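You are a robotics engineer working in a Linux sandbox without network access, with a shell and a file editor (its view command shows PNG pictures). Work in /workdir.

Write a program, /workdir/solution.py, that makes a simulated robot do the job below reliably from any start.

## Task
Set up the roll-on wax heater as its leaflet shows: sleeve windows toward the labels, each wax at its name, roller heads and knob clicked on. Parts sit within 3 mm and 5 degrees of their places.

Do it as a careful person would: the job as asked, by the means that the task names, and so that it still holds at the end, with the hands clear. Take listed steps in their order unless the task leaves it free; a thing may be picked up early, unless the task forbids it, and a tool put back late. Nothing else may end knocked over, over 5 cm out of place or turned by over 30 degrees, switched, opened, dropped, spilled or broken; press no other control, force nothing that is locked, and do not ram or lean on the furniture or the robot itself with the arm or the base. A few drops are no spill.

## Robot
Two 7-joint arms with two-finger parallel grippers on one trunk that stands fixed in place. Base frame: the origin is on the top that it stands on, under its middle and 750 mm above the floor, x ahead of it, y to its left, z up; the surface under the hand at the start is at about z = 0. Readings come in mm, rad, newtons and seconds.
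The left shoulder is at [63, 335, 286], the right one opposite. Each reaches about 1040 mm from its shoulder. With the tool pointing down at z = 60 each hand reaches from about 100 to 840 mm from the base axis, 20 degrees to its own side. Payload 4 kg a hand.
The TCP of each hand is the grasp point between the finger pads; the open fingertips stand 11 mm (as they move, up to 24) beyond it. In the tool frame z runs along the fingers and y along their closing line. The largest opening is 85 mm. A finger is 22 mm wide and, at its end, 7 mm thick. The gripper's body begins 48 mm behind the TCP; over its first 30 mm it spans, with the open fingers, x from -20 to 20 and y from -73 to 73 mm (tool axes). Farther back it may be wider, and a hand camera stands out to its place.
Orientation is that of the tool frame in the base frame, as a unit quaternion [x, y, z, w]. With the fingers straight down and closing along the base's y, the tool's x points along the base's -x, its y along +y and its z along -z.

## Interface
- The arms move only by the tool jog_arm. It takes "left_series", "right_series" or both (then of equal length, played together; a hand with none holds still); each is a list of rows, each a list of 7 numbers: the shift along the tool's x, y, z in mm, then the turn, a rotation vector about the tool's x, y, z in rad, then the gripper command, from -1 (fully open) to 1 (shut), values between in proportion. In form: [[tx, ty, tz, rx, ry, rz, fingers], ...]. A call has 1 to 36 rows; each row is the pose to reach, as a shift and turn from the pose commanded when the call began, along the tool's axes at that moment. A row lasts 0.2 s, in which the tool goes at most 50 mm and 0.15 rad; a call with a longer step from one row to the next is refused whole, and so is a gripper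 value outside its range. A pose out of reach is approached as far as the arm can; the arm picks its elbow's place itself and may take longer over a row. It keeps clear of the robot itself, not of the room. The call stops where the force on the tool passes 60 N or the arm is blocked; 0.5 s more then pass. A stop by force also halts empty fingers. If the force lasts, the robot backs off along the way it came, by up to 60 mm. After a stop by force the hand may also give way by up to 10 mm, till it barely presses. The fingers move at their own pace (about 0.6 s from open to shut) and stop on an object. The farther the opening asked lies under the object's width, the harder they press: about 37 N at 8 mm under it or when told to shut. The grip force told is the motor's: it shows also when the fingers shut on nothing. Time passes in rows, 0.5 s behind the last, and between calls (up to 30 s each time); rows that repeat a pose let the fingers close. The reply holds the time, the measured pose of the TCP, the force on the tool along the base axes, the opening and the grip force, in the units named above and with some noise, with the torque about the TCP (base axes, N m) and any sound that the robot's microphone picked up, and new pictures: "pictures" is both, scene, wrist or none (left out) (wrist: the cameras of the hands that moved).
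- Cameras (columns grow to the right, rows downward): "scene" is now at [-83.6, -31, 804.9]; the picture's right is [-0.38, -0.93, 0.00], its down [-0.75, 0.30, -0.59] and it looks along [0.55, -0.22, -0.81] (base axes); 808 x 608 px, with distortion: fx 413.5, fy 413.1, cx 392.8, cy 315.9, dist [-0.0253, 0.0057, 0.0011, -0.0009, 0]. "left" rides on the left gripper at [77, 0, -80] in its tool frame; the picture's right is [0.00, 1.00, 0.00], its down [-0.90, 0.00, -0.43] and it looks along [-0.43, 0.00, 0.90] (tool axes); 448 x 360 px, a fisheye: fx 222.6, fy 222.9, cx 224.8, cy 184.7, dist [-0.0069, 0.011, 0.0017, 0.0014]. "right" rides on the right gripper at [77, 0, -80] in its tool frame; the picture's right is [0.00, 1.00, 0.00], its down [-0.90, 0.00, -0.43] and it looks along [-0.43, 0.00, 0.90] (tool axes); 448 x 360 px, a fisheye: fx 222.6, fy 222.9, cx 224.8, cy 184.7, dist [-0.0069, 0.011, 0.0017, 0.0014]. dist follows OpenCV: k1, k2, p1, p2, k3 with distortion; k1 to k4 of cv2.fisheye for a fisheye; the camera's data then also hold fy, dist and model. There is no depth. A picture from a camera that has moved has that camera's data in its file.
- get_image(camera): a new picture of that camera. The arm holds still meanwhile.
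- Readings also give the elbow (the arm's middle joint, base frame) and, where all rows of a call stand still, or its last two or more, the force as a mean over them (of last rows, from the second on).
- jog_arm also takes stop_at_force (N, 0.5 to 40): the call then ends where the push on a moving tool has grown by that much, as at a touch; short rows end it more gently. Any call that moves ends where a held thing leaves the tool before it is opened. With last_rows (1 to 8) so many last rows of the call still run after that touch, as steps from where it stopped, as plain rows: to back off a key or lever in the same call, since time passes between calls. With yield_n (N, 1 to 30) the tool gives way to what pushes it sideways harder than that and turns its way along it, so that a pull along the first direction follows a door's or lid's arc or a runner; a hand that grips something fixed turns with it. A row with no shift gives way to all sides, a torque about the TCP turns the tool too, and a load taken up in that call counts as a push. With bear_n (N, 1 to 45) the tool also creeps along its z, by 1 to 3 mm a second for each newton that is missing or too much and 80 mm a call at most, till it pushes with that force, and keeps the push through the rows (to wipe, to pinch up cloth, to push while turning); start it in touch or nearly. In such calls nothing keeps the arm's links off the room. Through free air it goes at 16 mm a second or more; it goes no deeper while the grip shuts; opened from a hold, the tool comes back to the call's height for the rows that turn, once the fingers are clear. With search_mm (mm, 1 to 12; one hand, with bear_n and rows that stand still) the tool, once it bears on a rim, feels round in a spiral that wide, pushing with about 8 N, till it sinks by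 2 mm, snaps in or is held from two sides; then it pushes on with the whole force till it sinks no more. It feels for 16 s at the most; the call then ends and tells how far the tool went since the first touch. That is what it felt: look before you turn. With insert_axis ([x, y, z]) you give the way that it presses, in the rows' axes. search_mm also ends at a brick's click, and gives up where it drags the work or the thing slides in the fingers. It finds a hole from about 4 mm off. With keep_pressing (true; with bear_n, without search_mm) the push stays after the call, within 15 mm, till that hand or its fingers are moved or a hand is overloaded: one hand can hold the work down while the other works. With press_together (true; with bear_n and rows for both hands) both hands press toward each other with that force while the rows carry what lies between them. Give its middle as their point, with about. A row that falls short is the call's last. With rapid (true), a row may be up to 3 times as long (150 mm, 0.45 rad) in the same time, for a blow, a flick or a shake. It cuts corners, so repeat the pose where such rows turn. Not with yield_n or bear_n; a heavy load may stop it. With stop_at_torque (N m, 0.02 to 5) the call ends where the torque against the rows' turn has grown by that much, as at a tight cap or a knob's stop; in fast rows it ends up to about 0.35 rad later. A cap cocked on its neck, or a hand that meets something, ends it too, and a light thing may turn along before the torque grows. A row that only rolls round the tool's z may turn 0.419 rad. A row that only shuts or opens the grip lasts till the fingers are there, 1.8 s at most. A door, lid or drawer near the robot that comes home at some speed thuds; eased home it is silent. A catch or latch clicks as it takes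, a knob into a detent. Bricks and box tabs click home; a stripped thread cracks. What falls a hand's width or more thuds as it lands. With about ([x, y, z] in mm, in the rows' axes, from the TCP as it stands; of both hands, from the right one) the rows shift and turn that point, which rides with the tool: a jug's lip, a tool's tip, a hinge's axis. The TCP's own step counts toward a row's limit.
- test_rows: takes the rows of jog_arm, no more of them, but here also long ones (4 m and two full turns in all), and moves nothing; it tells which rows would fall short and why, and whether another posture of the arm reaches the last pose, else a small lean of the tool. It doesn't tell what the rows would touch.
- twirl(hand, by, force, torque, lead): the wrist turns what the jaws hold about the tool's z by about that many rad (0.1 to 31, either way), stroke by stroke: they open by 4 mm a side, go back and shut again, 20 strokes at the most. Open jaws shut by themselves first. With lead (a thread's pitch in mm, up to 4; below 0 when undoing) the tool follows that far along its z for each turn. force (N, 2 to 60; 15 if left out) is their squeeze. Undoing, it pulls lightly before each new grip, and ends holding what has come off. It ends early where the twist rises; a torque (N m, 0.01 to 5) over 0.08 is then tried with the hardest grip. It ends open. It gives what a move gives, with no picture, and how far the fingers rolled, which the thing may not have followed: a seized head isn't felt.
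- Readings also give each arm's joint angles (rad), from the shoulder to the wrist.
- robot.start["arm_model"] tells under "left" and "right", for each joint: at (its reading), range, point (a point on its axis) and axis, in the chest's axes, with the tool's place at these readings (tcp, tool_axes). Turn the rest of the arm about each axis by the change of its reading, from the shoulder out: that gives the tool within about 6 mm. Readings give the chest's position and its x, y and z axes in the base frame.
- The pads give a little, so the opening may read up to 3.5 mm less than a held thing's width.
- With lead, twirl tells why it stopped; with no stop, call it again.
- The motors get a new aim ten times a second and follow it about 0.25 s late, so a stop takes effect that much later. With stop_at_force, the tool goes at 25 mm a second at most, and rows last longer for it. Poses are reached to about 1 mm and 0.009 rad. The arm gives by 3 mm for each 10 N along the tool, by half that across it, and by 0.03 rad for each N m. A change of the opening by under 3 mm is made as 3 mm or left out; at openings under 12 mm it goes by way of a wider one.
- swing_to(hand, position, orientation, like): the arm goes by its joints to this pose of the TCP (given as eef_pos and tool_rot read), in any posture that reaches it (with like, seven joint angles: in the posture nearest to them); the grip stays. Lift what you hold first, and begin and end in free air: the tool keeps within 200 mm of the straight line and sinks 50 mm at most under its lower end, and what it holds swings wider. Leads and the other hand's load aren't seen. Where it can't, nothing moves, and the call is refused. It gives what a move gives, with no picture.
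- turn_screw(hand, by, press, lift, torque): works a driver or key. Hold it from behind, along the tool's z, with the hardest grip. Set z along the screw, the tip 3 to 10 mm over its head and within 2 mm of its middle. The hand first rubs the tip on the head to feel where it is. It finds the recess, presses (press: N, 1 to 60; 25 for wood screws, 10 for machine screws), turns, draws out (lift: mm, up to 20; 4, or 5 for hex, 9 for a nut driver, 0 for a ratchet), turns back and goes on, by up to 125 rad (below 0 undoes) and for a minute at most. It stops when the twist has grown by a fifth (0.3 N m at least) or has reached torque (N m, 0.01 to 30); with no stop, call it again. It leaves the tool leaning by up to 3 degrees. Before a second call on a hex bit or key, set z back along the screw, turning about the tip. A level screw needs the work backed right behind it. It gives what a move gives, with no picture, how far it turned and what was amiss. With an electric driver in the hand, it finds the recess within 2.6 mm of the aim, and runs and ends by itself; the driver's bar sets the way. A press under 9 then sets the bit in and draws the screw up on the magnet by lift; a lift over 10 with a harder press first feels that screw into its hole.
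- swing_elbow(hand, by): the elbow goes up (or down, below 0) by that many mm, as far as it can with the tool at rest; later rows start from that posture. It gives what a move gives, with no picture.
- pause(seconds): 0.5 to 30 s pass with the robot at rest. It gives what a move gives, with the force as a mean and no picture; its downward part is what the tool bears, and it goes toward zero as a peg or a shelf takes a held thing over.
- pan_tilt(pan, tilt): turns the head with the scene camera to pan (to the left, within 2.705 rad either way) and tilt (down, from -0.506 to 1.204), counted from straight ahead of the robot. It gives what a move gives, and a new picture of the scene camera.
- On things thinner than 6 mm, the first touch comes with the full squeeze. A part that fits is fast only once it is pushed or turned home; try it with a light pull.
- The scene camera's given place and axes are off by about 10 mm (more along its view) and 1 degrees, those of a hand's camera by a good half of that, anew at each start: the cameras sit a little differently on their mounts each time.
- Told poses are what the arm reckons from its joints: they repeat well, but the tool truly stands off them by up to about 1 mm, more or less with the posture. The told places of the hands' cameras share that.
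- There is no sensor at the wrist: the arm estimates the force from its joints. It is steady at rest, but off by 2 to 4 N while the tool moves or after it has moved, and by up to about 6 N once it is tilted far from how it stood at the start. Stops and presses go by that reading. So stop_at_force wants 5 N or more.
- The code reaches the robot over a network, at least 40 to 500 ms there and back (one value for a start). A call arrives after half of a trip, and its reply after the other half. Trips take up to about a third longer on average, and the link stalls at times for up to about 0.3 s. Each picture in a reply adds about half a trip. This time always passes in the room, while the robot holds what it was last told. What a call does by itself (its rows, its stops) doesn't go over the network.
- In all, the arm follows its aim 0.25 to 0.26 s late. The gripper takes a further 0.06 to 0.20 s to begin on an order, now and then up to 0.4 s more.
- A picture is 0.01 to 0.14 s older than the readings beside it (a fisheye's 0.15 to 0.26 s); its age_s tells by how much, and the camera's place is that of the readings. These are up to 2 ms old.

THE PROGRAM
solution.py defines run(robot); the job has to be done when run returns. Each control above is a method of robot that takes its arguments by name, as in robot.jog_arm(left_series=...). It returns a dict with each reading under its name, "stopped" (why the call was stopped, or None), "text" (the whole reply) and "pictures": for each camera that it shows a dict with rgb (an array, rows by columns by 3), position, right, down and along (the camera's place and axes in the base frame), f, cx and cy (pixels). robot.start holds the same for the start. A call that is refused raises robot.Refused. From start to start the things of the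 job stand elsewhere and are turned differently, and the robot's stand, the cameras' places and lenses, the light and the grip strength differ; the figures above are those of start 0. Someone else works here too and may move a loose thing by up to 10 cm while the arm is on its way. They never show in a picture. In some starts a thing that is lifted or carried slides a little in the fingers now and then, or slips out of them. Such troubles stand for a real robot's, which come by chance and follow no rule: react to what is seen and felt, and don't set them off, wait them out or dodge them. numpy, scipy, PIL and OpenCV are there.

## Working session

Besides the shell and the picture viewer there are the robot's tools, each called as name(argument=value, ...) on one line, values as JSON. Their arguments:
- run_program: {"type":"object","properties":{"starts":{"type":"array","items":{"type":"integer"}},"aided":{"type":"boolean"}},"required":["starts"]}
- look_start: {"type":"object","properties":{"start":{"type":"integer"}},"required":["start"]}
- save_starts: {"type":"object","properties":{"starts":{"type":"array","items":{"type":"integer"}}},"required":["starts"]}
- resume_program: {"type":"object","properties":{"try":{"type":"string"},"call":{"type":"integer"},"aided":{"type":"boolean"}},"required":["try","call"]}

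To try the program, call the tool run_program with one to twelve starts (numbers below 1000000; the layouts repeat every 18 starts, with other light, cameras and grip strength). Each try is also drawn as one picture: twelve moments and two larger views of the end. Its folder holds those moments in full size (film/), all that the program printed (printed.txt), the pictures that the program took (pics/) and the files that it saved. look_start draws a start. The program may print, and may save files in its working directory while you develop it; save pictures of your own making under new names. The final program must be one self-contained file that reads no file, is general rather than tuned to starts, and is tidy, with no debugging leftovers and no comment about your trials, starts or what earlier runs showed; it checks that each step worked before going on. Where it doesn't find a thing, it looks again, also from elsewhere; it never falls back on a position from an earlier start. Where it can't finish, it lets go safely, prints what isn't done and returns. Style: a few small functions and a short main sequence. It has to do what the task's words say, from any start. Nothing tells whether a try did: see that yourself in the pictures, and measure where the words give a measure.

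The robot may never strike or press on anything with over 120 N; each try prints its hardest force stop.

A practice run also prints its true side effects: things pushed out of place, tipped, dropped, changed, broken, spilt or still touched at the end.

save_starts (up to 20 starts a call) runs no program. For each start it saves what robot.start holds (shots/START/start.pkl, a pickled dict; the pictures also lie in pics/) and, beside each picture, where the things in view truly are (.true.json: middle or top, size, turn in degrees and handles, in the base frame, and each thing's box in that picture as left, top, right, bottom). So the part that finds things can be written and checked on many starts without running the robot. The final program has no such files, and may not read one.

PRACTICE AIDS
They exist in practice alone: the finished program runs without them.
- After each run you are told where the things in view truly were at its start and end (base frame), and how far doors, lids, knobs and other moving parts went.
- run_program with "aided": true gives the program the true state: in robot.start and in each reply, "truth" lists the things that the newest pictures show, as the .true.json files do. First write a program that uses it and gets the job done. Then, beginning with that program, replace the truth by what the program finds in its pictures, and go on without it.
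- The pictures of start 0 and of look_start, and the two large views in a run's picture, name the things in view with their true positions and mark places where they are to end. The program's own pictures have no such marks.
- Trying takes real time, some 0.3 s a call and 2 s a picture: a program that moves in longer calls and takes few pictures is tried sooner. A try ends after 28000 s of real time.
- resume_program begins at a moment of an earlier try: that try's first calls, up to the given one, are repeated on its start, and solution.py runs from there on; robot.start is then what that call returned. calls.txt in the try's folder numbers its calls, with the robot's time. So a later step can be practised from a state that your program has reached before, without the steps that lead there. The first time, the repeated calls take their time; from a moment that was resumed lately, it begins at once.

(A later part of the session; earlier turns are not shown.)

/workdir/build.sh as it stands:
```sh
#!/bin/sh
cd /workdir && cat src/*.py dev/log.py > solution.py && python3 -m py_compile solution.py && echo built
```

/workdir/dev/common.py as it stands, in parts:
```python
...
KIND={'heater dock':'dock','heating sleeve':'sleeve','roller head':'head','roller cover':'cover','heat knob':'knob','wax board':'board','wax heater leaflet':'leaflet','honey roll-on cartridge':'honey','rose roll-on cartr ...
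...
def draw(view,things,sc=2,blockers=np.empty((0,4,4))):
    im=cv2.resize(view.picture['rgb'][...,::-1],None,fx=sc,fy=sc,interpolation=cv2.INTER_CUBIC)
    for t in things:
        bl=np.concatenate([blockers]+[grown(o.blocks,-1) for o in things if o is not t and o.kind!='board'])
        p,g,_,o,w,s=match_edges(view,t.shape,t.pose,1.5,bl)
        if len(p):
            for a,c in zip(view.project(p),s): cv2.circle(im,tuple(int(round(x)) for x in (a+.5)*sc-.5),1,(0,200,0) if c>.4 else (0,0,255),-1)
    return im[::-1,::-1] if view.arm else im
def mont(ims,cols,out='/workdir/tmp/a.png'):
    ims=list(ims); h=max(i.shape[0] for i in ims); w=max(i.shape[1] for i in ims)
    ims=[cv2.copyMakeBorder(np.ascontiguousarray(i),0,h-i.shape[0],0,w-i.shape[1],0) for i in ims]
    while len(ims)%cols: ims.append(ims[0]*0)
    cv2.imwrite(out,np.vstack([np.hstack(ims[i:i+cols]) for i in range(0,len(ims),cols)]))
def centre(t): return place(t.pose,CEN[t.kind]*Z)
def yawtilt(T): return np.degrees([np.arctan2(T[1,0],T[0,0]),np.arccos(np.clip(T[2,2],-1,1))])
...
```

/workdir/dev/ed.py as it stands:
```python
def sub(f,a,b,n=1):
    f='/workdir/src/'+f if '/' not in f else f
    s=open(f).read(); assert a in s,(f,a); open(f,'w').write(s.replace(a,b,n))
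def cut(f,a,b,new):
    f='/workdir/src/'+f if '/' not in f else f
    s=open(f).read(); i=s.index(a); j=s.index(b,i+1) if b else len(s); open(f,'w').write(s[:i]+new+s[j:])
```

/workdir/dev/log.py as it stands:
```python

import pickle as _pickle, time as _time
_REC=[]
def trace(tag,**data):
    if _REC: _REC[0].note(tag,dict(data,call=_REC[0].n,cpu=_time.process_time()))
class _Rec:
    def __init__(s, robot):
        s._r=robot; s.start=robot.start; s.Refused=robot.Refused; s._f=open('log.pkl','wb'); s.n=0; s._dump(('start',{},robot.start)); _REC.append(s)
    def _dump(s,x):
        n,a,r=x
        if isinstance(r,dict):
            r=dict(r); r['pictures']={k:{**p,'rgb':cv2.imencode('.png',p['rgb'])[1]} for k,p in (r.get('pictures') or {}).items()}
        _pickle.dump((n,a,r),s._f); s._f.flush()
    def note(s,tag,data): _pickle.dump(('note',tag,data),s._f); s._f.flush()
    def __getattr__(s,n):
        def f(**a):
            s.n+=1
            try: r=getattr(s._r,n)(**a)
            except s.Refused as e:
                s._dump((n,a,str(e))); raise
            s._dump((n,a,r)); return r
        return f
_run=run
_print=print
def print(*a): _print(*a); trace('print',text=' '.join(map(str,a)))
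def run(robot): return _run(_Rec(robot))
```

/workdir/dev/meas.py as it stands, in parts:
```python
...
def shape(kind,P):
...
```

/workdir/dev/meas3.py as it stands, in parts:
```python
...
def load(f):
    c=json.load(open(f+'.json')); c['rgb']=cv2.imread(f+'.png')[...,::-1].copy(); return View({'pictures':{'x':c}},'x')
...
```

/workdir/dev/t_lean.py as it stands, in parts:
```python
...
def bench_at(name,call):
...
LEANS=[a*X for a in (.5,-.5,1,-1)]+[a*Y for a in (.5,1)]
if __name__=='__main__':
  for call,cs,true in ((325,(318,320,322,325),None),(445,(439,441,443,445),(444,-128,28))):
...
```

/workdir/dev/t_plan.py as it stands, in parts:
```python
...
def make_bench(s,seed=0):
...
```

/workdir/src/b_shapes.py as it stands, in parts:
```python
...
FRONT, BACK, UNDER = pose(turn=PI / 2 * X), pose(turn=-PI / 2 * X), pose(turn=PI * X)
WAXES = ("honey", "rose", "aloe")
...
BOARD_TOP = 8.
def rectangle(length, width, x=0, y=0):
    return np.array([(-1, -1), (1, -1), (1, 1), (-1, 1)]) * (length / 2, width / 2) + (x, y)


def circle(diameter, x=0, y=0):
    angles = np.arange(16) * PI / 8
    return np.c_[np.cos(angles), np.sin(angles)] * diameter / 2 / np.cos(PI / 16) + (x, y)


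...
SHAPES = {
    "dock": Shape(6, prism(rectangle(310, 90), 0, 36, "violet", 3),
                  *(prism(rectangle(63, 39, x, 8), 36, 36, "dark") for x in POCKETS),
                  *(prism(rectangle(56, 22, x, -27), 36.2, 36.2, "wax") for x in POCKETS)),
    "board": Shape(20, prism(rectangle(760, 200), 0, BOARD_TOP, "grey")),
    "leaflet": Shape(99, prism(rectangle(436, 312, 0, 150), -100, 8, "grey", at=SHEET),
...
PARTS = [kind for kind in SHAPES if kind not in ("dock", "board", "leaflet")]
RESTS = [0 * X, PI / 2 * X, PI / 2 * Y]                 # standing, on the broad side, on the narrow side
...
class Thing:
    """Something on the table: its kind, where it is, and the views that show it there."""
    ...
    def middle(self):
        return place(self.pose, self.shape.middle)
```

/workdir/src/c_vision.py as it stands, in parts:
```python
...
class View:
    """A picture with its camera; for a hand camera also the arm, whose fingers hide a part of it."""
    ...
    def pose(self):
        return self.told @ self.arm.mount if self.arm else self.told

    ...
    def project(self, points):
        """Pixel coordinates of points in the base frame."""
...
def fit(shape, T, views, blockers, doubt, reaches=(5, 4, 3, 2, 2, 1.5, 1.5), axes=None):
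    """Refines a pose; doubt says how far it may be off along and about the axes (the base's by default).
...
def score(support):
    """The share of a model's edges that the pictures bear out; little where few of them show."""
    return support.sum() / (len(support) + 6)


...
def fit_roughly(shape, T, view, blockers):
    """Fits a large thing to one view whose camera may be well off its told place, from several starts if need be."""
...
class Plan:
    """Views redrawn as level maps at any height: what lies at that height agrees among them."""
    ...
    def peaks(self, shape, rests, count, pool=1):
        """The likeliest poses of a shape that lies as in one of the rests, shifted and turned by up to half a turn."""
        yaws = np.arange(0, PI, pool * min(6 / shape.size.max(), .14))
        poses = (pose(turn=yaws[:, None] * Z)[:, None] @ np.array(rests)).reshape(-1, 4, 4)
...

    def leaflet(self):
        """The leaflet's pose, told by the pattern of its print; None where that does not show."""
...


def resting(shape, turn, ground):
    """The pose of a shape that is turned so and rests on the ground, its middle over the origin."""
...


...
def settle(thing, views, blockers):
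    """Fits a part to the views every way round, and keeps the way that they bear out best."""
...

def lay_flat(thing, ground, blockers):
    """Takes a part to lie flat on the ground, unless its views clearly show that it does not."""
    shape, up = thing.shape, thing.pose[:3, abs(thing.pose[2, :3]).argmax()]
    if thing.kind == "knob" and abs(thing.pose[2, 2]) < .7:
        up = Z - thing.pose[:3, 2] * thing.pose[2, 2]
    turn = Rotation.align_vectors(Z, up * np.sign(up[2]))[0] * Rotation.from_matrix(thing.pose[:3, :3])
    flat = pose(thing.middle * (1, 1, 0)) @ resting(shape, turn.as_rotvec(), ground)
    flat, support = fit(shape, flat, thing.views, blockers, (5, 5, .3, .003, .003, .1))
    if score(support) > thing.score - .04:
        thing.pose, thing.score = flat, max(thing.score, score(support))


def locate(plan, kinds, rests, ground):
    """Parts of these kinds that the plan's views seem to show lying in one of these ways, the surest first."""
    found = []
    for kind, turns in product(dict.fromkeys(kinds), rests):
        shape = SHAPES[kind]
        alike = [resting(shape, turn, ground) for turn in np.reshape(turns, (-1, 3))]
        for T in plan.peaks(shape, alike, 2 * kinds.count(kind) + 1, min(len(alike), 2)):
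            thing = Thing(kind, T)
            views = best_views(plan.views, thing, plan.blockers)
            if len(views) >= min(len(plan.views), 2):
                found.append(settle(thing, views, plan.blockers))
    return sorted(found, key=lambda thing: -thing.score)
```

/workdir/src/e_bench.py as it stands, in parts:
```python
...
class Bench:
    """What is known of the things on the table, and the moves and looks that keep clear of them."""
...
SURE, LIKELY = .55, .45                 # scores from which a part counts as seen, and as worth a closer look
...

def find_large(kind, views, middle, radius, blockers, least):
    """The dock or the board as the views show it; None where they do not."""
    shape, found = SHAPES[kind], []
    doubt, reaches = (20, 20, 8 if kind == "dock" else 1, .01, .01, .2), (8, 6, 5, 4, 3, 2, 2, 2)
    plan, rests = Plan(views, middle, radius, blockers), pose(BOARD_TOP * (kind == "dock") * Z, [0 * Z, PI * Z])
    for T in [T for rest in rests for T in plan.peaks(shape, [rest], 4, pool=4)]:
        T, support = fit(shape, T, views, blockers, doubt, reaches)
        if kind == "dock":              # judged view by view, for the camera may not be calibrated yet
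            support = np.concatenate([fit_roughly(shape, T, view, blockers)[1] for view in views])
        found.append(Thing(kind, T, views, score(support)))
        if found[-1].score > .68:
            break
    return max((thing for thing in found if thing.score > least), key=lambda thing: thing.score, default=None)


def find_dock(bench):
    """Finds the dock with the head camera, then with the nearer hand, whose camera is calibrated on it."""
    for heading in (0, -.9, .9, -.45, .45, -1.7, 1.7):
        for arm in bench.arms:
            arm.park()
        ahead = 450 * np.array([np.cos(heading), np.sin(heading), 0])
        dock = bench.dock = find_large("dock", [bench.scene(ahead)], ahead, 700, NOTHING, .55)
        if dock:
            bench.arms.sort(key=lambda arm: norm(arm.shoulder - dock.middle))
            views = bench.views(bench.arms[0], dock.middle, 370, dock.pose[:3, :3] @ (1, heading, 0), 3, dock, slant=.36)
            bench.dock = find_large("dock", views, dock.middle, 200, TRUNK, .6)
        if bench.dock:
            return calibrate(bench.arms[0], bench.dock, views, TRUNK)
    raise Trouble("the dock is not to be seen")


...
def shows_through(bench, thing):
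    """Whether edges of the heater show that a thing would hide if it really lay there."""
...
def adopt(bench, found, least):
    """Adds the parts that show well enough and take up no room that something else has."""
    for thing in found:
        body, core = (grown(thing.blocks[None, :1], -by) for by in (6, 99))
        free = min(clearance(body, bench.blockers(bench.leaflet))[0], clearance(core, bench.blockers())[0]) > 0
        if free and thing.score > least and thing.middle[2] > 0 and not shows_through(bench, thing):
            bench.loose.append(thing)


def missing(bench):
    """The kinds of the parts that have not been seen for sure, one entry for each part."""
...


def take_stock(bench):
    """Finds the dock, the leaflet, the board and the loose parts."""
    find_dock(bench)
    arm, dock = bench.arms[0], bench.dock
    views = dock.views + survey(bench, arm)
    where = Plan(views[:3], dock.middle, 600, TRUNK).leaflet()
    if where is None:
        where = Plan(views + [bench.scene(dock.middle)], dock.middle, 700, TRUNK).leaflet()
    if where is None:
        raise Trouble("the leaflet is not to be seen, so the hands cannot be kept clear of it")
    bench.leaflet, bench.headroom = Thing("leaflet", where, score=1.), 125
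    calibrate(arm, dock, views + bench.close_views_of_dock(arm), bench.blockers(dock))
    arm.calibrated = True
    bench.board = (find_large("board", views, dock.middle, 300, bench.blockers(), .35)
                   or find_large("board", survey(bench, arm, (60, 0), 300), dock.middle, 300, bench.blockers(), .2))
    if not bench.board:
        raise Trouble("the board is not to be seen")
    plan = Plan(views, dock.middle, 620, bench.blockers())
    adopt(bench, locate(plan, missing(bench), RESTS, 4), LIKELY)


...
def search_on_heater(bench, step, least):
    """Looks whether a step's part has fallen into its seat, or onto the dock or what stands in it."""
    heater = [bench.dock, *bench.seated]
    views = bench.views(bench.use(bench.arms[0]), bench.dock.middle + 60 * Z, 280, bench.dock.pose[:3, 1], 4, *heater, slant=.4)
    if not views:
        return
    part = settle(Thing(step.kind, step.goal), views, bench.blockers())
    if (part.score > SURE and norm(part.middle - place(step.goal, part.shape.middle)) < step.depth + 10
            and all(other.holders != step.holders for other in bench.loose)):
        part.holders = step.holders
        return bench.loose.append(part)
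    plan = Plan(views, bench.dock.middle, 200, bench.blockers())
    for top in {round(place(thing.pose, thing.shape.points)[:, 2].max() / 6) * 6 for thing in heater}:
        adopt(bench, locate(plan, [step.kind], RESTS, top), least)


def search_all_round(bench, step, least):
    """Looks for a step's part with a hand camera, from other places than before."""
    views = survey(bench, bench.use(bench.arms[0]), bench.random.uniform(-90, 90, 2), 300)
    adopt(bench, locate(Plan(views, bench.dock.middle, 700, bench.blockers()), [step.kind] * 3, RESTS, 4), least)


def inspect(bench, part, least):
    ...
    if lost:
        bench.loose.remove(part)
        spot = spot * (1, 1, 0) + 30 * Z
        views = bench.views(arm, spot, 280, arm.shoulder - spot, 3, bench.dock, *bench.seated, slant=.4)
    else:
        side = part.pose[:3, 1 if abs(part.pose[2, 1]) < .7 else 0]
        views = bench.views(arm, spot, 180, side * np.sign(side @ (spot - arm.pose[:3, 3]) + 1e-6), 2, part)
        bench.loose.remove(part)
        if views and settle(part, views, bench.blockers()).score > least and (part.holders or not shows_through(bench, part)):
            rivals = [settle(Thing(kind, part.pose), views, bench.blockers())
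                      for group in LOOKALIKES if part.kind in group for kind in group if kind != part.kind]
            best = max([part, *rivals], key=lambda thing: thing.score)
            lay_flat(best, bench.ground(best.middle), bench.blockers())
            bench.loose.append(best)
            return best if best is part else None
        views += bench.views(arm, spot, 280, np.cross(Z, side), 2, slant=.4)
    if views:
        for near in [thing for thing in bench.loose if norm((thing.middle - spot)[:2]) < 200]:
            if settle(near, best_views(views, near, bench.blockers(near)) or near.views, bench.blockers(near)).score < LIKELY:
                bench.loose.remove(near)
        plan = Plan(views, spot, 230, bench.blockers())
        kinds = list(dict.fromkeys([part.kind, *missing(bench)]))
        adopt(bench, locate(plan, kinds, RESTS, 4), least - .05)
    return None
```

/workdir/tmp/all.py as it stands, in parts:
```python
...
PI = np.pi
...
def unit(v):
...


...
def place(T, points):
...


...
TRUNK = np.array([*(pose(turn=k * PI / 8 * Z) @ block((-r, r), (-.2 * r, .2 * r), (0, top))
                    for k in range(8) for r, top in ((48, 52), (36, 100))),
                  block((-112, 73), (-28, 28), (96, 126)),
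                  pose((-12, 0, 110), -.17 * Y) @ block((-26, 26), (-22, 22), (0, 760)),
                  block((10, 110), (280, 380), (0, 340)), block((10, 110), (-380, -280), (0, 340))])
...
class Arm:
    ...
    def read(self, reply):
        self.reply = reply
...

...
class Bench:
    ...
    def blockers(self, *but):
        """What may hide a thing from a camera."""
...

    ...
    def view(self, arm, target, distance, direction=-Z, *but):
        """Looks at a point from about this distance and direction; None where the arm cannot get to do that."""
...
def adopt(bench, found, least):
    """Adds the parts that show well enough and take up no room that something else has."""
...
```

```bash
cd /workdir && ./build.sh && cat > dev/t_lean2.py <<'E'
exec(open('/workdir/dev/t_lean.py').read().split("def shows_through")[0])
b,steps,V=bench_at('018_start54',302); print([(t.kind,t.middle.round()) for t in b.loose])
ims=[]
for cs,mid,rad in (((311,313,315,318),b.dock.middle,260),([c for c in V if 322<c<=342],b.dock.middle,620)):
    views=[V[c] for c in cs]; t0=time.time()
    plan=Plan(views,mid,rad,b.blockers()); f=locate(plan,['aloe'],LEANS,4)
    for t in f[:2]: print('%.2f'%t.score,centre(t).round(),yawtilt(t.pose).round())
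    t=f[0]; best=max((settle(Thing('aloe',t.pose@pose(s)),t.views,b.blockers()) for s in product((0,-10,10),(0,-10,10),(0,-15,15))),key=lambda x:x.score)
    print('best','%.2f'%best.score,centre(best).round(),yawtilt(best.pose).round())
    for v in t.views:
        im=draw(v,[t],3,b.blockers())[::-1,::-1]; x,y=(v.project(t.middle)*3).astype(int); im=cv2.copyMakeBorder(np.ascontiguousarray(im),150,150,150,150,0); ims.append(im[y:y+300,x:x+300])
mont(ims,4)
E
python3 dev/t_lean2.py
```

```text
built
[('cover', array([ 347., -131.,   18.])), ('cover', array([ 272., -185.,   18.])), ('head', array([ 688., -437.,   14.])), ('cover', array([ 324., -253.,   19.])), ('head', array([ 560., -539.,   14.])), ('head', array([ 642., -492.,   14.])), ('cover', array([860., -84.,  16.]))]
0.47 [ 373. -216.   56.] [156. 136.]
0.38 [ 539. -367.   42.] [118. 111.]
best 0.51 [ 372. -215.   55.] [153. 138.]
0.53 [ 338. -194.   46.] [153. 131.]
0.41 [ 460. -332.   54.] [177.  65.]
best 0.79 [ 334. -196.   57.] [154. 132.]
```

View /workdir/tmp/a.png

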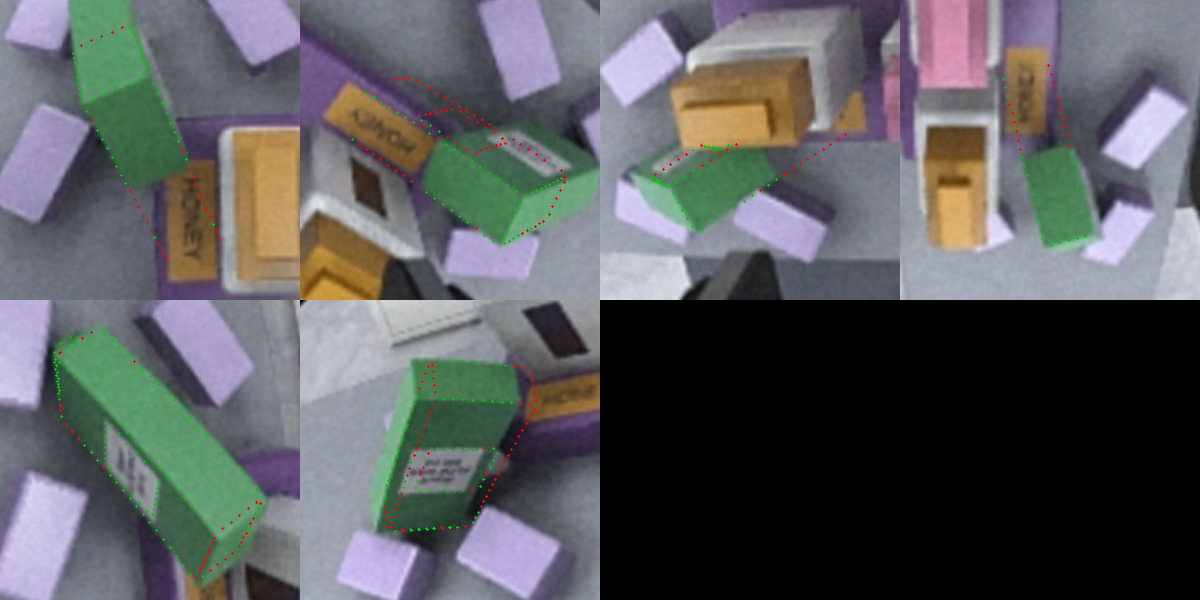

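```bash
cd /workdir && python3 - <<'E'
exec(open('dev/ed.py').read())
sub('c_vision.py','''def lay_flat(''','''def jiggle(thing, blockers):
    """Shifts a doubtful part along its axes and fits it anew, for as long as that clearly raises its score."""
    while .35 < thing.score < .7:
        tries = [settle(Thing(thing.kind, thing.pose @ pose(shift * thing.shape.size ** .5)), thing.views, blockers)
                 for shift in 1.5 * np.r_[np.eye(3), -np.eye(3)]]
        best = max(tries, key=lambda other: other.score)
        if best.score < thing.score + .04:
            break
        thing.pose, thing.score = best.pose, best.score
    return thing


def lay_flat(''')
sub('c_vision.py','''    return sorted(found, key=lambda thing: -thing.score)
''','''    for thing in sorted(found, key=lambda thing: -thing.score)[:len(kinds) + 3]:
        jiggle(thing, plan.blockers)
    return sorted(found, key=lambda thing: -thing.score)
''')
E
cat > dev/t_synth.py <<'E'
exec(open('/workdir/dev/t_lean.py').read().split("def shows_through")[0])
import copy
RGB={'sleeve':(205,205,200),'head':(215,215,212),'cover':(190,160,220),'knob':(35,35,38),'aloe':(80,165,95),'rose':(225,125,150),'honey':(200,140,45)}
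def paint(view,kind,T,rng):
    S=4; sh=SHAPES[kind]; eye=view.pose[:3,3]; base=view.picture['rgb']; im=cv2.resize(base,None,fx=S,fy=S,interpolation=cv2.INTER_CUBIC); mask=np.zeros(im.shape[:2],np.uint8); faces=[]
    def box(B,col,k):
        for ax in range(3):
            for s in (1,-1):
                u,v=(ax+1)%3,(ax+2)%3; c=B[:3,3]+s*B[:3,ax]; n=unit(s*B[:3,ax])
                if n@(eye-c)>0: faces.append((k,np.array([c+a*B[:3,u]+b*B[:3,v] for a,b in ((1,1),(1,-1),(-1,-1),(-1,1))]),np.array(col)*(.72+.2*n[2]+.14*n[0]+.08*n[1])))
    def patch(at,l,w,x,y,z,col,k):
        P=place(T@at,np.c_[rectangle(l,w,x,y),np.full(4,z)]); n=(T@at)[:3,2]
        if n@(eye-P[0])>0: faces.append((k,P,np.array(col,float)))
    if kind=='knob':
        c=circle(29.6); P=np.array([place(T,np.c_[c,np.full(16,z)]) for z in (0,19)])
        for i in range(16): faces.append((0,np.array([P[0,i],P[0,i-1],P[1,i-1],P[1,i]]),np.array(RGB[kind],float)))
        faces.append((0,P[0],np.array(RGB[kind],float)))
        if T[:3,2]@(eye-P[1,0])>0: faces.append((1,P[1],np.array((58,58,60.))))
    else:
        up=place(inv(T),eye)[2]
        for i,B in enumerate(sh.blocks): box(T@B,RGB[kind],(i if up>sh.size[2] else -i)*2)
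        if kind=='sleeve': patch(np.eye(4),51,27,0,0,88,(70,70,70),1); patch(FRONT,18,42,0,52,19,(60,60,60),1)
        if kind in WAXES: patch(FRONT,36,34,0,50,13,(190,190,190),1); patch(BACK,36,34,0,-50,13,(190,190,190),1)
        if kind=='cover': patch(UNDER,49,23,0,0,0,(105,85,130),1)
        if kind=='head': patch(UNDER,36.5,14.5,0,0,0,(110,110,110),1)
    for k,P,col in sorted(faces,key=lambda f:f[0]):
        Q=np.concatenate([np.linspace(a,b,6) for a,b in zip(P,np.roll(P,-1,0))]); q=((view.project(Q)+.5)*S-.5).round().astype(np.int32)
        cv2.fillPoly(im,[q],col.tolist()); cv2.fillPoly(mask,[q],255)
    small=cv2.GaussianBlur(cv2.resize(im,base.shape[1::-1],interpolation=cv2.INTER_AREA),(0,0),.6)+rng.normal(0,3,base.shape)
    m=cv2.dilate(cv2.resize(mask,base.shape[1::-1],interpolation=cv2.INTER_AREA),np.ones((3,3)))[...,None]>0
    v=copy.copy(view); v.__dict__.pop('image',0); v.__dict__.pop('colours',0); v.picture=dict(view.picture,rgb=np.where(m,small.clip(0,255),base).astype(np.uint8)); return v
if __name__=='__main__':
    rng=np.random.default_rng(int(sys.argv[1])); b,steps,V=bench_at('018_start54',302); views=[V[c] for c in (311,313,315,318)]; ims=[]
    for kind in sys.argv[3:]*int(sys.argv[2]):
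        sh=SHAPES[kind]; turn=Rotation.random(random_state=rng).as_rotvec(); xy=place(b.dock.pose,np.array([rng.uniform(0,130),rng.uniform(-125,-105),0]))*(1,1,0)
        T=pose(xy)@resting(sh,turn,8); vs=[paint(v,kind,T,rng) for v in views]; plan=Plan(vs,b.dock.middle,260,b.blockers()); mid=place(T,sh.middle); txt='%-6s tilt %3.0f true %.2f'%(kind,yawtilt(T)[1],settle(Thing(kind,T),vs,b.blockers()).score)
        for nm,rests in (('flat',RESTS),('lean',LEANS)):
            t0=time.time(); n=len(b.loose); adopt(b,locate(plan,[kind],rests,4),.42); new=b.loose[n:]; del b.loose[n:]
            txt+=' | %s '%nm+' '.join('%.2f(%.0fmm,%.0f)'%(t.score,norm(t.middle-mid),np.degrees(np.arccos(min(t.pose[:3,2]@T[:3,2],1)))) for t in new)+' %.0fs'%(time.time()-t0)
        print(txt,flush=True); ims.append(draw(vs[1],[],1))
    if sys.argv[1]=='1': mont(ims[:4],4)
E
(OMP_NUM_THREADS=1 python3 dev/t_synth.py 1 5 sleeve head knob > tmp/s1 2>&1 & OMP_NUM_THREADS=1 python3 dev/t_synth.py 2 6 cover aloe > tmp/s2 2>&1; wait); sort tmp/s1 tmp/s2
```

```text
aloe   tilt  57 true 0.81 | flat 0.81(0mm,0) 2s | lean 0.81(0mm,0) 6s
aloe   tilt  63 true 0.79 | flat  1s | lean 0.79(0mm,0) 5s
aloe   tilt  86 true 0.84 | flat 0.84(0mm,0) 2s | lean 0.84(0mm,0) 5s
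aloe   tilt 104 true 0.77 | flat  1s | lean 0.77(0mm,0) 6s
aloe   tilt 113 true 0.75 | flat  1s | lean 0.75(0mm,0) 5s
aloe   tilt 153 true 0.82 | flat  1s | lean 0.82(0mm,0) 7s
cover  tilt  19 true 0.71 | flat 0.71(0mm,3) 1s | lean 0.71(0mm,2) 3s
cover  tilt  25 true 0.74 | flat 0.75(0mm,2) 2s | lean 0.74(0mm,2) 3s
cover  tilt  79 true 0.75 | flat 0.74(1mm,0) 1s | lean 0.74(1mm,0) 2s
cover  tilt  88 true 0.74 | flat 0.76(0mm,0) 1s | lean 0.77(0mm,1) 3s
cover  tilt  98 true 0.76 | flat 0.76(1mm,1) 1s | lean 0.76(1mm,1) 3s
cover  tilt 139 true 0.67 | flat  1s | lean 0.66(1mm,6) 4s
head   tilt   3 true 0.48 | flat 0.48(0mm,0) 3s | lean 0.49(1mm,175) 7s
head   tilt  35 true 0.46 | flat  2s | lean  6s
head   tilt  50 true 0.61 | flat 0.49(7mm,31) 5s | lean 0.61(0mm,1) 7s
head   tilt  62 true 0.57 | flat 0.57(1mm,5) 6s | lean 0.59(1mm,1) 8s
head   tilt  69 true 0.57 | flat  2s | lean  6s
knob   tilt  26 true 0.78 | flat 0.79(1mm,4) 1s | lean 0.78(1mm,4) 3s
knob   tilt  33 true 0.83 | flat 0.71(1mm,168) 2s | lean 0.83(1mm,7) 3s
knob   tilt  90 true 0.79 | flat 0.79(1mm,175) 1s | lean 0.79(1mm,174) 2s
knob   tilt 100 true 0.79 | flat 0.79(1mm,174) 1s | lean 0.79(1mm,174) 3s
knob   tilt 125 true 0.77 | flat 0.61(1mm,109) 2s | lean 0.77(2mm,175) 3s
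sleeve tilt  67 true 0.74 | flat  1s | lean 0.74(2mm,2) 6s
sleeve tilt  76 true 0.72 | flat 0.72(3mm,0) 3s | lean 0.72(3mm,0) 6s
sleeve tilt 103 true 0.68 | flat 0.68(1mm,0) 2s | lean 0.68(1mm,0) 8s
sleeve tilt 126 true 0.61 | flat 0.60(0mm,1) 3s | lean 0.61(1mm,0) 9s
sleeve tilt 137 true 0.60 | flat  1s | lean 0.60(0mm,1) 5s
```

```bash
cd /workdir && python3 - <<'E'
exec(open('dev/ed.py').read())
sub('e_bench.py','''def take_stock(bench):''','''def comb(bench, plan, kind, least):
    """Adopts the parts of a kind that a plan shows lying flat and, if that leaves any missing, those that lean."""
    for rests in (RESTS, LEANS):
        adopt(bench, locate(plan, [kind] * missing(bench).count(kind) or [kind], rests, 4), least)
        if kind not in missing(bench):
            break


def take_stock(bench):''')
sub('e_bench.py','''    plan = Plan(views, bench.dock.middle, 200, bench.blockers())
    for top in {round(place(thing.pose, thing.shape.points)[:, 2].max() / 6) * 6 for thing in heater}:
        adopt(bench, locate(plan, [step.kind], RESTS, top), least)
''','''    plan = Plan(views, bench.dock.middle, 260, bench.blockers())
    for top in {round(place(thing.pose, thing.shape.points)[:, 2].max() / 6) * 6 for thing in heater}:
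        adopt(bench, locate(plan, [step.kind], RESTS, top), least)
    if step.kind in missing(bench):
        comb(bench, plan, step.kind, least)
        adopt(bench, locate(plan, [step.kind], LEANS, 44), least)
''')
sub('e_bench.py','''    adopt(bench, locate(Plan(views, bench.dock.middle, 700, bench.blockers()), [step.kind] * 3, RESTS, 4), least)
''','''    comb(bench, Plan(views, bench.dock.middle, 700, bench.blockers()), step.kind, least)
''')
sub('e_bench.py','''        if views and settle(part, views, bench.blockers()).score > least and (part.holders or not shows_through(bench, part)):
''','''        if views and jiggle(settle(part, views, bench.blockers()), bench.blockers()).score > least and (
                part.holders or not shows_through(bench, part)):
''')
sub('e_bench.py','''        kinds = list(dict.fromkeys([part.kind, *missing(bench)]))
        adopt(bench, locate(plan, kinds, RESTS, 4), least - .05)
''','''        adopt(bench, locate(plan, list(dict.fromkeys([part.kind, *missing(bench)])), RESTS, 4), least - .05)
        if part.kind in missing(bench):
            adopt(bench, locate(plan, [part.kind], LEANS, 4), least - .05)
''')
E
./build.sh; sed -n '/^def comb/,/^def take_stock/p;/^def search_on_heater/,$p' src/e_bench.py; ls dev; cat dev/t_stock.py 2>/dev/null | head -30
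```

```text
built
def comb(bench, plan, kind, least):
    """Adopts the parts of a kind that a plan shows lying flat and, if that leaves any missing, those that lean."""
    for rests in (RESTS, LEANS):
        adopt(bench, locate(plan, [kind] * missing(bench).count(kind) or [kind], rests, 4), least)
        if kind not in missing(bench):
            break


def take_stock(bench):
def search_on_heater(bench, step, least):
    """Looks whether a step's part has fallen into its seat, or onto the dock or what stands in it."""
    heater = [bench.dock, *bench.seated]
    views = bench.views(bench.use(bench.arms[0]), bench.dock.middle + 60 * Z, 280, bench.dock.pose[:3, 1], 4, *heater, slant=.4)
    if not views:
        return
    part = settle(Thing(step.kind, step.goal), views, bench.blockers())
    if (part.score > SURE and norm(part.middle - place(step.goal, part.shape.middle)) < step.depth + 10
            and all(other.holders != step.holders for other in bench.loose)):
        part.holders = step.holders
        return bench.loose.append(part)
    plan = Plan(views, bench.dock.middle, 260, bench.blockers())
    for top in {round(place(thing.pose, thing.shape.points)[:, 2].max() / 6) * 6 for thing in heater}:
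        adopt(bench, locate(plan, [step.kind], RESTS, top), least)
    if step.kind in missing(bench):
        comb(bench, plan, step.kind, least)
        adopt(bench, locate(plan, [step.kind], LEANS, 44), least)


def search_all_round(bench, step, least):
    """Looks for a step's part with a hand camera, from other places than before."""
    views = survey(bench, bench.use(bench.arms[0]), bench.random.uniform(-90, 90, 2), 300)
    comb(bench, Plan(views, bench.dock.middle, 700, bench.blockers()), step.kind, least)


def inspect(bench, part, least):
    """Looks at a part from close by; where it is not as thought, finds out what lies around there.

    Gives the part as it now lies, or None.
    """
    arm = bench.use(bench.arms[0])
    lost, spot = not part.score, part.middle
    if lost:
        bench.loose.remove(part)
        spot = spot * (1, 1, 0) + 30 * Z
        views = bench.views(arm, spot, 280, arm.shoulder - spot, 3, bench.dock, *bench.seated, slant=.4)
    else:
        side = part.pose[:3, 1 if abs(part.pose[2, 1]) < .7 else 0]
        views = bench.views(arm, spot, 180, side * np.sign(side @ (spot - arm.pose[:3, 3]) + 1e-6), 2, part)
        bench.loose.remove(part)
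        if views and jiggle(settle(part, views, bench.blockers()), bench.blockers()).score > least and (
                part.holders or not shows_through(bench, part)):
            rivals = [settle(Thing(kind, part.pose), views, bench.blockers())
                      for group in LOOKALIKES if part.kind in group for kind in group if kind != part.kind]
            best = max([part, *rivals], key=lambda thing: thing.score)
            lay_flat(best, bench.ground(best.middle), bench.blockers())
            bench.loose.append(best)
            return best if best is part else None
        views += bench.views(arm, spot, 280, np.cross(Z, side), 2, slant=.4)
    if views:
        for near in [thing for thing in bench.loose if norm((thing.middle - spot)[:2]) < 200]:
            if settle(near, best_views(views, near, bench.blockers(near)) or near.views, bench.blockers(near)).score < LIKELY:
                bench.loose.remove(near)
        plan = Plan(views, spot, 230, bench.blockers())
        adopt(bench, locate(plan, list(dict.fromkeys([part.kind, *missing(bench)])), RESTS, 4), least - .05)
        if part.kind in missing(bench):
            adopt(bench, locate(plan, [part.kind], LEANS, 4), least - .05)
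    return None
base.py
calls.py
col.py
common.py
e1.py
e2.py
ed.py
log.py
meas.py
meas2.py
meas3.py
mont.py
moved.py
notes.py
phys.py
phys2.py
phys3.py
plan_all.sh
spirals.py
stats.py
t_15.py
t_bias.py
t_bias2.py
t_c11.py
t_cal.py
t_cal2.py
t_ch.py
t_d7.py
t_dk.py
t_dock.py
t_drop.py
t_first.py
t_h16.py
t_hand.py
t_hold.py
t_k.py
t_lag.py
t_leaf.py
t_leaf2.py
t_leaf3.py
t_lean.py
t_lean2.py
t_loc.py
t_miss.py
t_p2.py
t_plan.py
t_q.py
t_route.py
t_self.py
t_slide.py
t_slide2.py
t_slide3.py
t_slips.py
t_synth.py
t_through.py
t_touch.py
```

```bash
cd /workdir && python3 - <<'E'
exec(open('dev/ed.py').read())
cut('e_bench.py',"def comb(","def take_stock","")
cut('e_bench.py',"    for top in {round(place","def search_all_round",'''    tops = {round(place(thing.pose, thing.shape.points)[:, 2].max() / 6) * 6 for thing in heater}
    ways = [(RESTS + LEANS, 4), (LEANS, min(tops)), *((RESTS, top) for top in tops)]
    adopt(bench, [thing for rests, ground in ways for thing in locate(plan, [step.kind], rests, ground)], least)


''')
sub('e_bench.py','''    comb(bench, Plan(views, bench.dock.middle, 700, bench.blockers()), step.kind, least)
''','''    plan = Plan(views, bench.dock.middle, 700, bench.blockers())
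    adopt(bench, locate(plan, [step.kind] * 3, RESTS, 4) + locate(plan, [step.kind], LEANS, 4), least)
''')
sub('e_bench.py','''        plan = Plan(views, spot, 230, bench.blockers())
        adopt(bench, locate(plan, list(dict.fromkeys([part.kind, *missing(bench)])), RESTS, 4), least - .05)
        if part.kind in missing(bench):
            adopt(bench, locate(plan, [part.kind], LEANS, 4), least - .05)
''','''        plan, kinds = Plan(views, spot, 230, bench.blockers()), list(dict.fromkeys([part.kind, *missing(bench)]))
        adopt(bench, locate(plan, kinds, RESTS, 4) + locate(plan, [part.kind], LEANS, 4), least - .05)
''')
sub('e_bench.py',"    for thing in found:\n        body, core","    for thing in sorted(found, key=lambda thing: -thing.score):\n        body, core")
sub('c_vision.py','''        jiggle(thing, plan.blockers)
    return sorted(found, key=lambda thing: -thing.score)
''','''        jiggle(thing, plan.blockers)
    return found
''')
sub('c_vision.py',"lying in one of these ways, the surest first.","lying on the ground in one of these ways.")
E
./build.sh
cat > dev/t_stock.py <<'E'
exec(open('/workdir/dev/common.py').read())
def head(f):
    out=[]
    with open(f,'rb') as h:
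        while True:
            nm,a,r=pickle.load(h)
            if nm=='note':
                if a=='stock': return out,r
                continue
            if isinstance(r,dict):
                for p in r['pictures'].values(): p['rgb']=cv2.imdecode(p['rgb'],1)
            out.append((nm,a,r))
for name in sorted(x[14:] for a in sys.argv[2:] for x in glob.glob('/workdir/runs/'+a)):
    calls,st=head('/workdir/runs/%s/log.pkl'%name)
    class R: start=calls[0][2]
    b=Bench(R); arms={a.side:a for a in b.arms}; H=[]; tr={}
    for n,a,r in calls:
        if isinstance(r,dict):
            for s,A in arms.items():
                if s+'_eef_pos' in r: A.read(r)
            if n=='get_image': H.append(View(r['pictures'][a['camera']],arms[a['camera']]))
            tr.update({(t['name'],tuple(t['centre'])):t for t in r.get('truth') or [] if KIND.get(t['name']) in PARTS})
    H[0].arm.mount=st['mount']; th=[Thing(k,T,score=s) for k,s,T in st['things']]; b.dock,b.leaflet=th[:2]; views=H[-16:-4]; t0=time.time()
    bd=find_large("board", views, b.dock.middle, 300, bench_bl:=b.blockers(), .35); lf=Plan(views[:3],b.dock.middle,600,TRUNK).leaflet()
    plan=Plan(views,b.dock.middle,620,b.blockers()); adopt(b,locate(plan,missing(b),RESTS,4),LIKELY)
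    def tag(t):
        d,k=min((norm(centre(t)-x['centre']),KIND[x['name']]) for x in tr.values()); return '' if d<4 and k==t.kind else ' %s%.2f@%s(%s %.0fmm)'%(t.kind,t.score,centre(t).round(),k,d)
    txt='%s board %.0f leaf %.0f before %d now %d'%(name,norm(bd.middle-th[-1].middle) if bd else -1,norm(lf[:3,3]-b.leaflet.pose[:3,3]) if lf is not None else -1,len(th)-3,len(b.loose))+''.join(map(tag,b.loose))+' miss %s %.0fs'%(missing(b),time.time()-t0)
    if sys.argv[1]=='lean':
        for kind in ('head','sleeve','cover','knob','honey'):
            n=len(b.loose); adopt(b,locate(Plan(views,b.dock.middle,620,b.blockers()),[kind],LEANS,4),.4); txt+=''.join(' LEAN'+tag(t) for t in b.loose[n:]); del b.loose[n:]
        txt+=' %.0fs'%(time.time()-t0)
    print(txt,flush=True)
E
(OMP_NUM_THREADS=1 python3 dev/t_stock.py no '018*' > tmp/f1 2>&1 & OMP_NUM_THREADS=1 python3 dev/t_stock.py lean '016_start1[56]' '017_start4[239]' > tmp/f2 2>&1; wait); cat tmp/f1 tmp/f2
```

```text
built
018_start54 board 0 leaf 14 before 14 now 14 cover0.47@[860. -84.  16.](head 393mm) miss [] 28s
018_start55 board 93 leaf 0 before 13 now 13 miss [] 31s
018_start56 board 0 leaf 0 before 14 now 14 head0.68@[ 632. -364.    8.](head 15mm) sleeve0.47@[1033. -185.   47.](honey 399mm) miss [] 33s
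018_start57 board 0 leaf 0 before 13 now 13 head0.54@[ 709. -449.   15.](head 8mm) miss ['head'] 26s
018_start58 board 0 leaf 0 before 13 now 13 miss [] 29s
018_start59 board 0 leaf 14 before 13 now 13 miss [] 30s
018_start60 board 0 leaf 0 before 13 now 13 head0.61@[ 595. -354.   18.](head 7mm) miss [] 27s
018_start61 board 0 leaf 10 before 13 now 13 miss [] 28s
018_start62 board 1 leaf 0 before 14 now 15 head0.47@[ 522. -428.   15.](head 12mm) sleeve0.47@[ 961. -257.   51.](honey 432mm) miss [] 31s
018_start64 board 0 leaf 0 before 13 now 12 miss ['head'] 28s
018_start65 board 21 leaf 0 before 14 now 14 head0.67@[ 377. -424.   11.](head 12mm) sleeve0.56@[104. -73.  51.](sleeve 36mm) miss [] 32s
018_start68 board 0 leaf 10 before 15 now 15 sleeve0.52@[670. 569.  51.](sleeve 35mm) sleeve0.48@[ 795. -275.   30.](head 560mm) miss [] 30s
016_start15 board 1 leaf 0 before 13 now 13 miss [] 28s LEAN knob0.40@[ 248. -153.   16.](cover 20mm) LEAN knob0.40@[ 985. -299.   13.](head 316mm) 95s
016_start16 board 0 leaf 0 before 14 now 15 head0.47@[ 531. -484.   22.](head 9mm) sleeve0.45@[1066.   33.   21.](honey 511mm) miss [] 27s LEAN knob0.48@[ 506. -221.    2.](cover 167mm) 97s
017_start42 board 0 leaf 0 before 13 now 13 miss [] 27s LEAN sleeve0.46@[1017. -201.   58.](honey 396mm) 94s
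017_start43 board 0 leaf 14 before 14 now 14 sleeve0.50@[ 963. -253.   45.](honey 412mm) miss [] 26s LEAN sleeve0.41@[344. 230.  43.](sleeve 259mm) 95s
017_start49 board 0 leaf 0 before 13 now 13 miss [] 26s LEAN knob0.44@[ 130. -124.   29.](sleeve 40mm) LEAN knob0.41@[ 245. -169.   23.](cover 22mm) 88s
```

```bash
cd /workdir && python3 - <<'E'
import sys; sys.argv=['x']
exec(open('/workdir/dev/t_plan.py').read().split("if __name__")[0])
for s in range(18):
    b=make_bench(s); P=place(inv(b.leaflet.pose),np.array([p.middle for p in b.loose])); Q=place(inv(b.dock.pose),np.array([p.middle for p in b.loose]))
    print(s,'leaflet frame y max',P[:,1].max().round(),'dock x',Q[:,0].min().round(),Q[:,0].max().round(),'y',Q[:,1].min().round(),Q[:,1].max().round(),'leaflet',place(inv(b.dock.pose),b.leaflet.pose[:3,3]).round())
E
for s in 55 65; do python3 dev/notes.py 018_start$s 0 99 stock | grep board; done
```

```text
0 leaflet frame y max -43.0 dock x -363.0 454.0 y -208.0 42.0 leaflet [-72.  80.  -8.]
1 leaflet frame y max -18.0 dock x -344.0 353.0 y -231.0 58.0 leaflet [-81.  97.  -8.]
2 leaflet frame y max -42.0 dock x -326.0 356.0 y -267.0 52.0 leaflet [18. 94. -8.]
3 leaflet frame y max 48.0 dock x -359.0 356.0 y -227.0 132.0 leaflet [ 56. 100.  -8.]
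4 leaflet frame y max -40.0 dock x -387.0 316.0 y -287.0 43.0 leaflet [-72.  77.  -8.]
5 leaflet frame y max 34.0 dock x -460.0 417.0 y -215.0 134.0 leaflet [-30. 107.  -8.]
6 leaflet frame y max -15.0 dock x -360.0 366.0 y -147.0 92.0 leaflet [59. 90. -8.]
7 leaflet frame y max -14.0 dock x -344.0 441.0 y -257.0 96.0 leaflet [ 8. 98. -8.]
8 leaflet frame y max -41.0 dock x -391.0 445.0 y -218.0 56.0 leaflet [ 12. 101.  -8.]
9 leaflet frame y max -9.0 dock x -325.0 355.0 y -212.0 117.0 leaflet [ 51. 108.  -8.]
10 leaflet frame y max 63.0 dock x -326.0 443.0 y -207.0 179.0 leaflet [-18. 101.  -8.]
11 leaflet frame y max 33.0 dock x -325.0 363.0 y -187.0 139.0 leaflet [  1. 106.  -8.]
12 leaflet frame y max 1.0 dock x -400.0 353.0 y -237.0 78.0 leaflet [-6. 87. -8.]
13 leaflet frame y max 92.0 dock x -310.0 387.0 y -219.0 199.0 leaflet [10. 95. -8.]
14 leaflet frame y max 63.0 dock x -338.0 435.0 y -180.0 205.0 leaflet [-56. 106.  -8.]
15 leaflet frame y max -12.0 dock x -351.0 378.0 y -233.0 94.0 leaflet [ -0. 106.  -8.]
16 leaflet frame y max 73.0 dock x -367.0 383.0 y -211.0 230.0 leaflet [   4. -104.   -8.]
17 leaflet frame y max 133.0 dock x -400.0 344.0 y -306.0 221.0 leaflet [ 65. 101.  -8.]
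   board 0.68 [ 398. -244.   -2.] yaw -46 tilt 0 mount=[ 0.3  4.1 -2. ] y0 t0
   board 0.61 [ 362. -276.   -1.] yaw -45 tilt 0 mount=[-2.8  4.1  5.1] y-0 t1
```

```bash
cd /workdir && python3 - <<'E'
exec(open('dev/ed.py').read())
cut('e_bench.py',"def find_large(","def find_dock",'''def find_large(kind, views, middle, radius, blockers, least):
    """The dock or the board as the views show it; None where they do not."""
    shape, plan, found = SHAPES[kind], Plan(views, middle, radius, blockers), []
    doubt, reaches = (20, 20, 8 if kind == "dock" else 1, .01, .01, .2), (8, 6, 5, 4, 3, 2, 2, 2)
    for rest in pose(BOARD_TOP * Z, [0 * Z, PI * Z]) if kind == "dock" else [pose()]:
        for T in plan.peaks(shape, [rest], 3 if kind == "dock" else 7, pool=4):
            T, support = fit(shape, T, views, blockers, doubt, reaches)
            if kind == "dock":          # judged view by view, for the camera may not be calibrated yet
                support = np.concatenate([fit_roughly(shape, T, view, blockers)[1] for view in views])
            found.append(Thing(kind, T, views, score(support)))
    return max((thing for thing in found if thing.score > least), key=lambda thing: thing.score, default=None)


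''')
sub('e_bench.py','''    """Adds the parts that show well enough and take up no room that something else has."""''','''    """Adds the parts that show well enough, lie not beyond the leaflet, and take up no room that something else has."""''')
sub('e_bench.py',"        if free and thing.score > least and thing.middle[2] > 0 and not shows_through(bench, thing):","""        on_table = thing.middle[2] > 0 and place(inv(bench.leaflet.pose), thing.middle)[1] < 260
        if thing.score > least and free and on_table and not shows_through(bench, thing):""")
E
./build.sh
(OMP_NUM_THREADS=1 python3 dev/t_stock.py no '018_start55' '018_start6[58]' '017*' > tmp/f1 2>&1 & OMP_NUM_THREADS=1 python3 dev/t_first.py 5 '018*' '016_start16' > tmp/f2 2>&1; wait); cat tmp/f1 tmp/f2
```

```text
built
017_start36 board 0 leaf 14 before 16 now 15 head0.66@[ 685. -437.   25.](head 4mm) sleeve0.51@[ 533. -222.   37.](knob 156mm) head0.47@[ 676. -435.   21.](head 13mm) miss [] 26s
017_start37 board 0 leaf 0 before 15 now 14 head0.48@[ 468. -408.   23.](head 8mm) miss [] 26s
017_start38 board 55 leaf 0 before 13 now 13 miss [] 27s
017_start39 board 0 leaf 0 before 13 now 15 head0.48@[ 519. -474.   13.](head 15mm) knob0.45@[ 365. -209.   17.](cover 37mm) miss [] 26s
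017_start40 board 0 leaf 0 before 14 now 14 head0.65@[ 375. -351.   25.](head 4mm) head0.50@[ 543. -406.   18.](head 10mm) miss [] 27s
017_start42 board 0 leaf 0 before 13 now 13 miss [] 26s
017_start43 board 0 leaf 14 before 14 now 13 miss [] 27s
017_start44 board 49 leaf 0 before 13 now 13 miss [] 28s
017_start45 board 0 leaf 0 before 13 now 13 miss [] 27s
017_start47 board 0 leaf 0 before 14 now 14 sleeve0.54@[104. -73.  52.](sleeve 36mm) miss [] 27s
017_start49 board 0 leaf 0 before 13 now 13 miss [] 29s
017_start50 board 0 leaf 0 before 13 now 13 miss [] 28s
018_start55 board 93 leaf 0 before 13 now 13 miss [] 28s
018_start65 board 21 leaf 0 before 14 now 14 head0.67@[ 377. -424.   11.](head 12mm) sleeve0.56@[104. -73.  51.](sleeve 36mm) miss [] 29s
018_start68 board 0 leaf 10 before 15 now 14 sleeve0.52@[670. 569.  51.](sleeve 35mm) miss [] 27s
016_start16 head 0.80 | 0.80 err 1.0 m6 | 0.80 err 1.2 m9 | 0.80 err 1.1 m13 36s
018_start54 head 0.79 | 0.80 err 0.9 m9 | 0.80 err 0.7 m7 | 0.80 err 1.0 m11 37s
018_start55 head 0.77 | 0.72 err 1.4 m4 | 0.72 err 1.4 m8 | 0.72 err 1.5 m8 36s
018_start56 head 0.81 | 0.79 err 0.8 m7 | 0.79 err 0.7 m9 | 0.79 err 0.8 m5 37s
018_start57 head 0.78 | 0.78 err 0.8 m14 | 0.80 err 0.7 m17 | 0.80 err 0.7 m21 37s
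018_start58 head 0.76 | 0.76 err 0.5 m3 | 0.76 err 0.4 m6 | 0.76 err 0.5 m4 37s
018_start59 head 0.81 | 0.73 err 1.0 m4 | 0.72 err 1.0 m9 | 0.72 err 1.1 m8 41s
018_start60 head 0.81 | 0.75 err 0.7 m5 | 0.77 err 0.7 m3 | 0.76 err 0.8 m9 39s
018_start61 head 0.84 | 0.80 err 1.0 m6 | 0.80 err 1.1 m13 | 0.80 err 0.9 m7 37s
018_start62 head 0.80 | 0.77 err 1.0 m10 | 0.77 err 1.0 m18 | 0.77 err 1.1 m13 35s
018_start64 head 0.83 | 0.84 err 0.7 m4 | 0.84 err 0.7 m7 | 0.85 err 0.8 m4 36s
018_start65 head 0.75 | 0.70 err 0.9 m6 | 0.71 err 0.9 m10 | 0.70 err 0.9 m10 34s
018_start68 head 0.81 | 0.78 err 0.7 m9 | 0.80 err 0.7 m12 | 0.80 err 0.8 m6 30s
```

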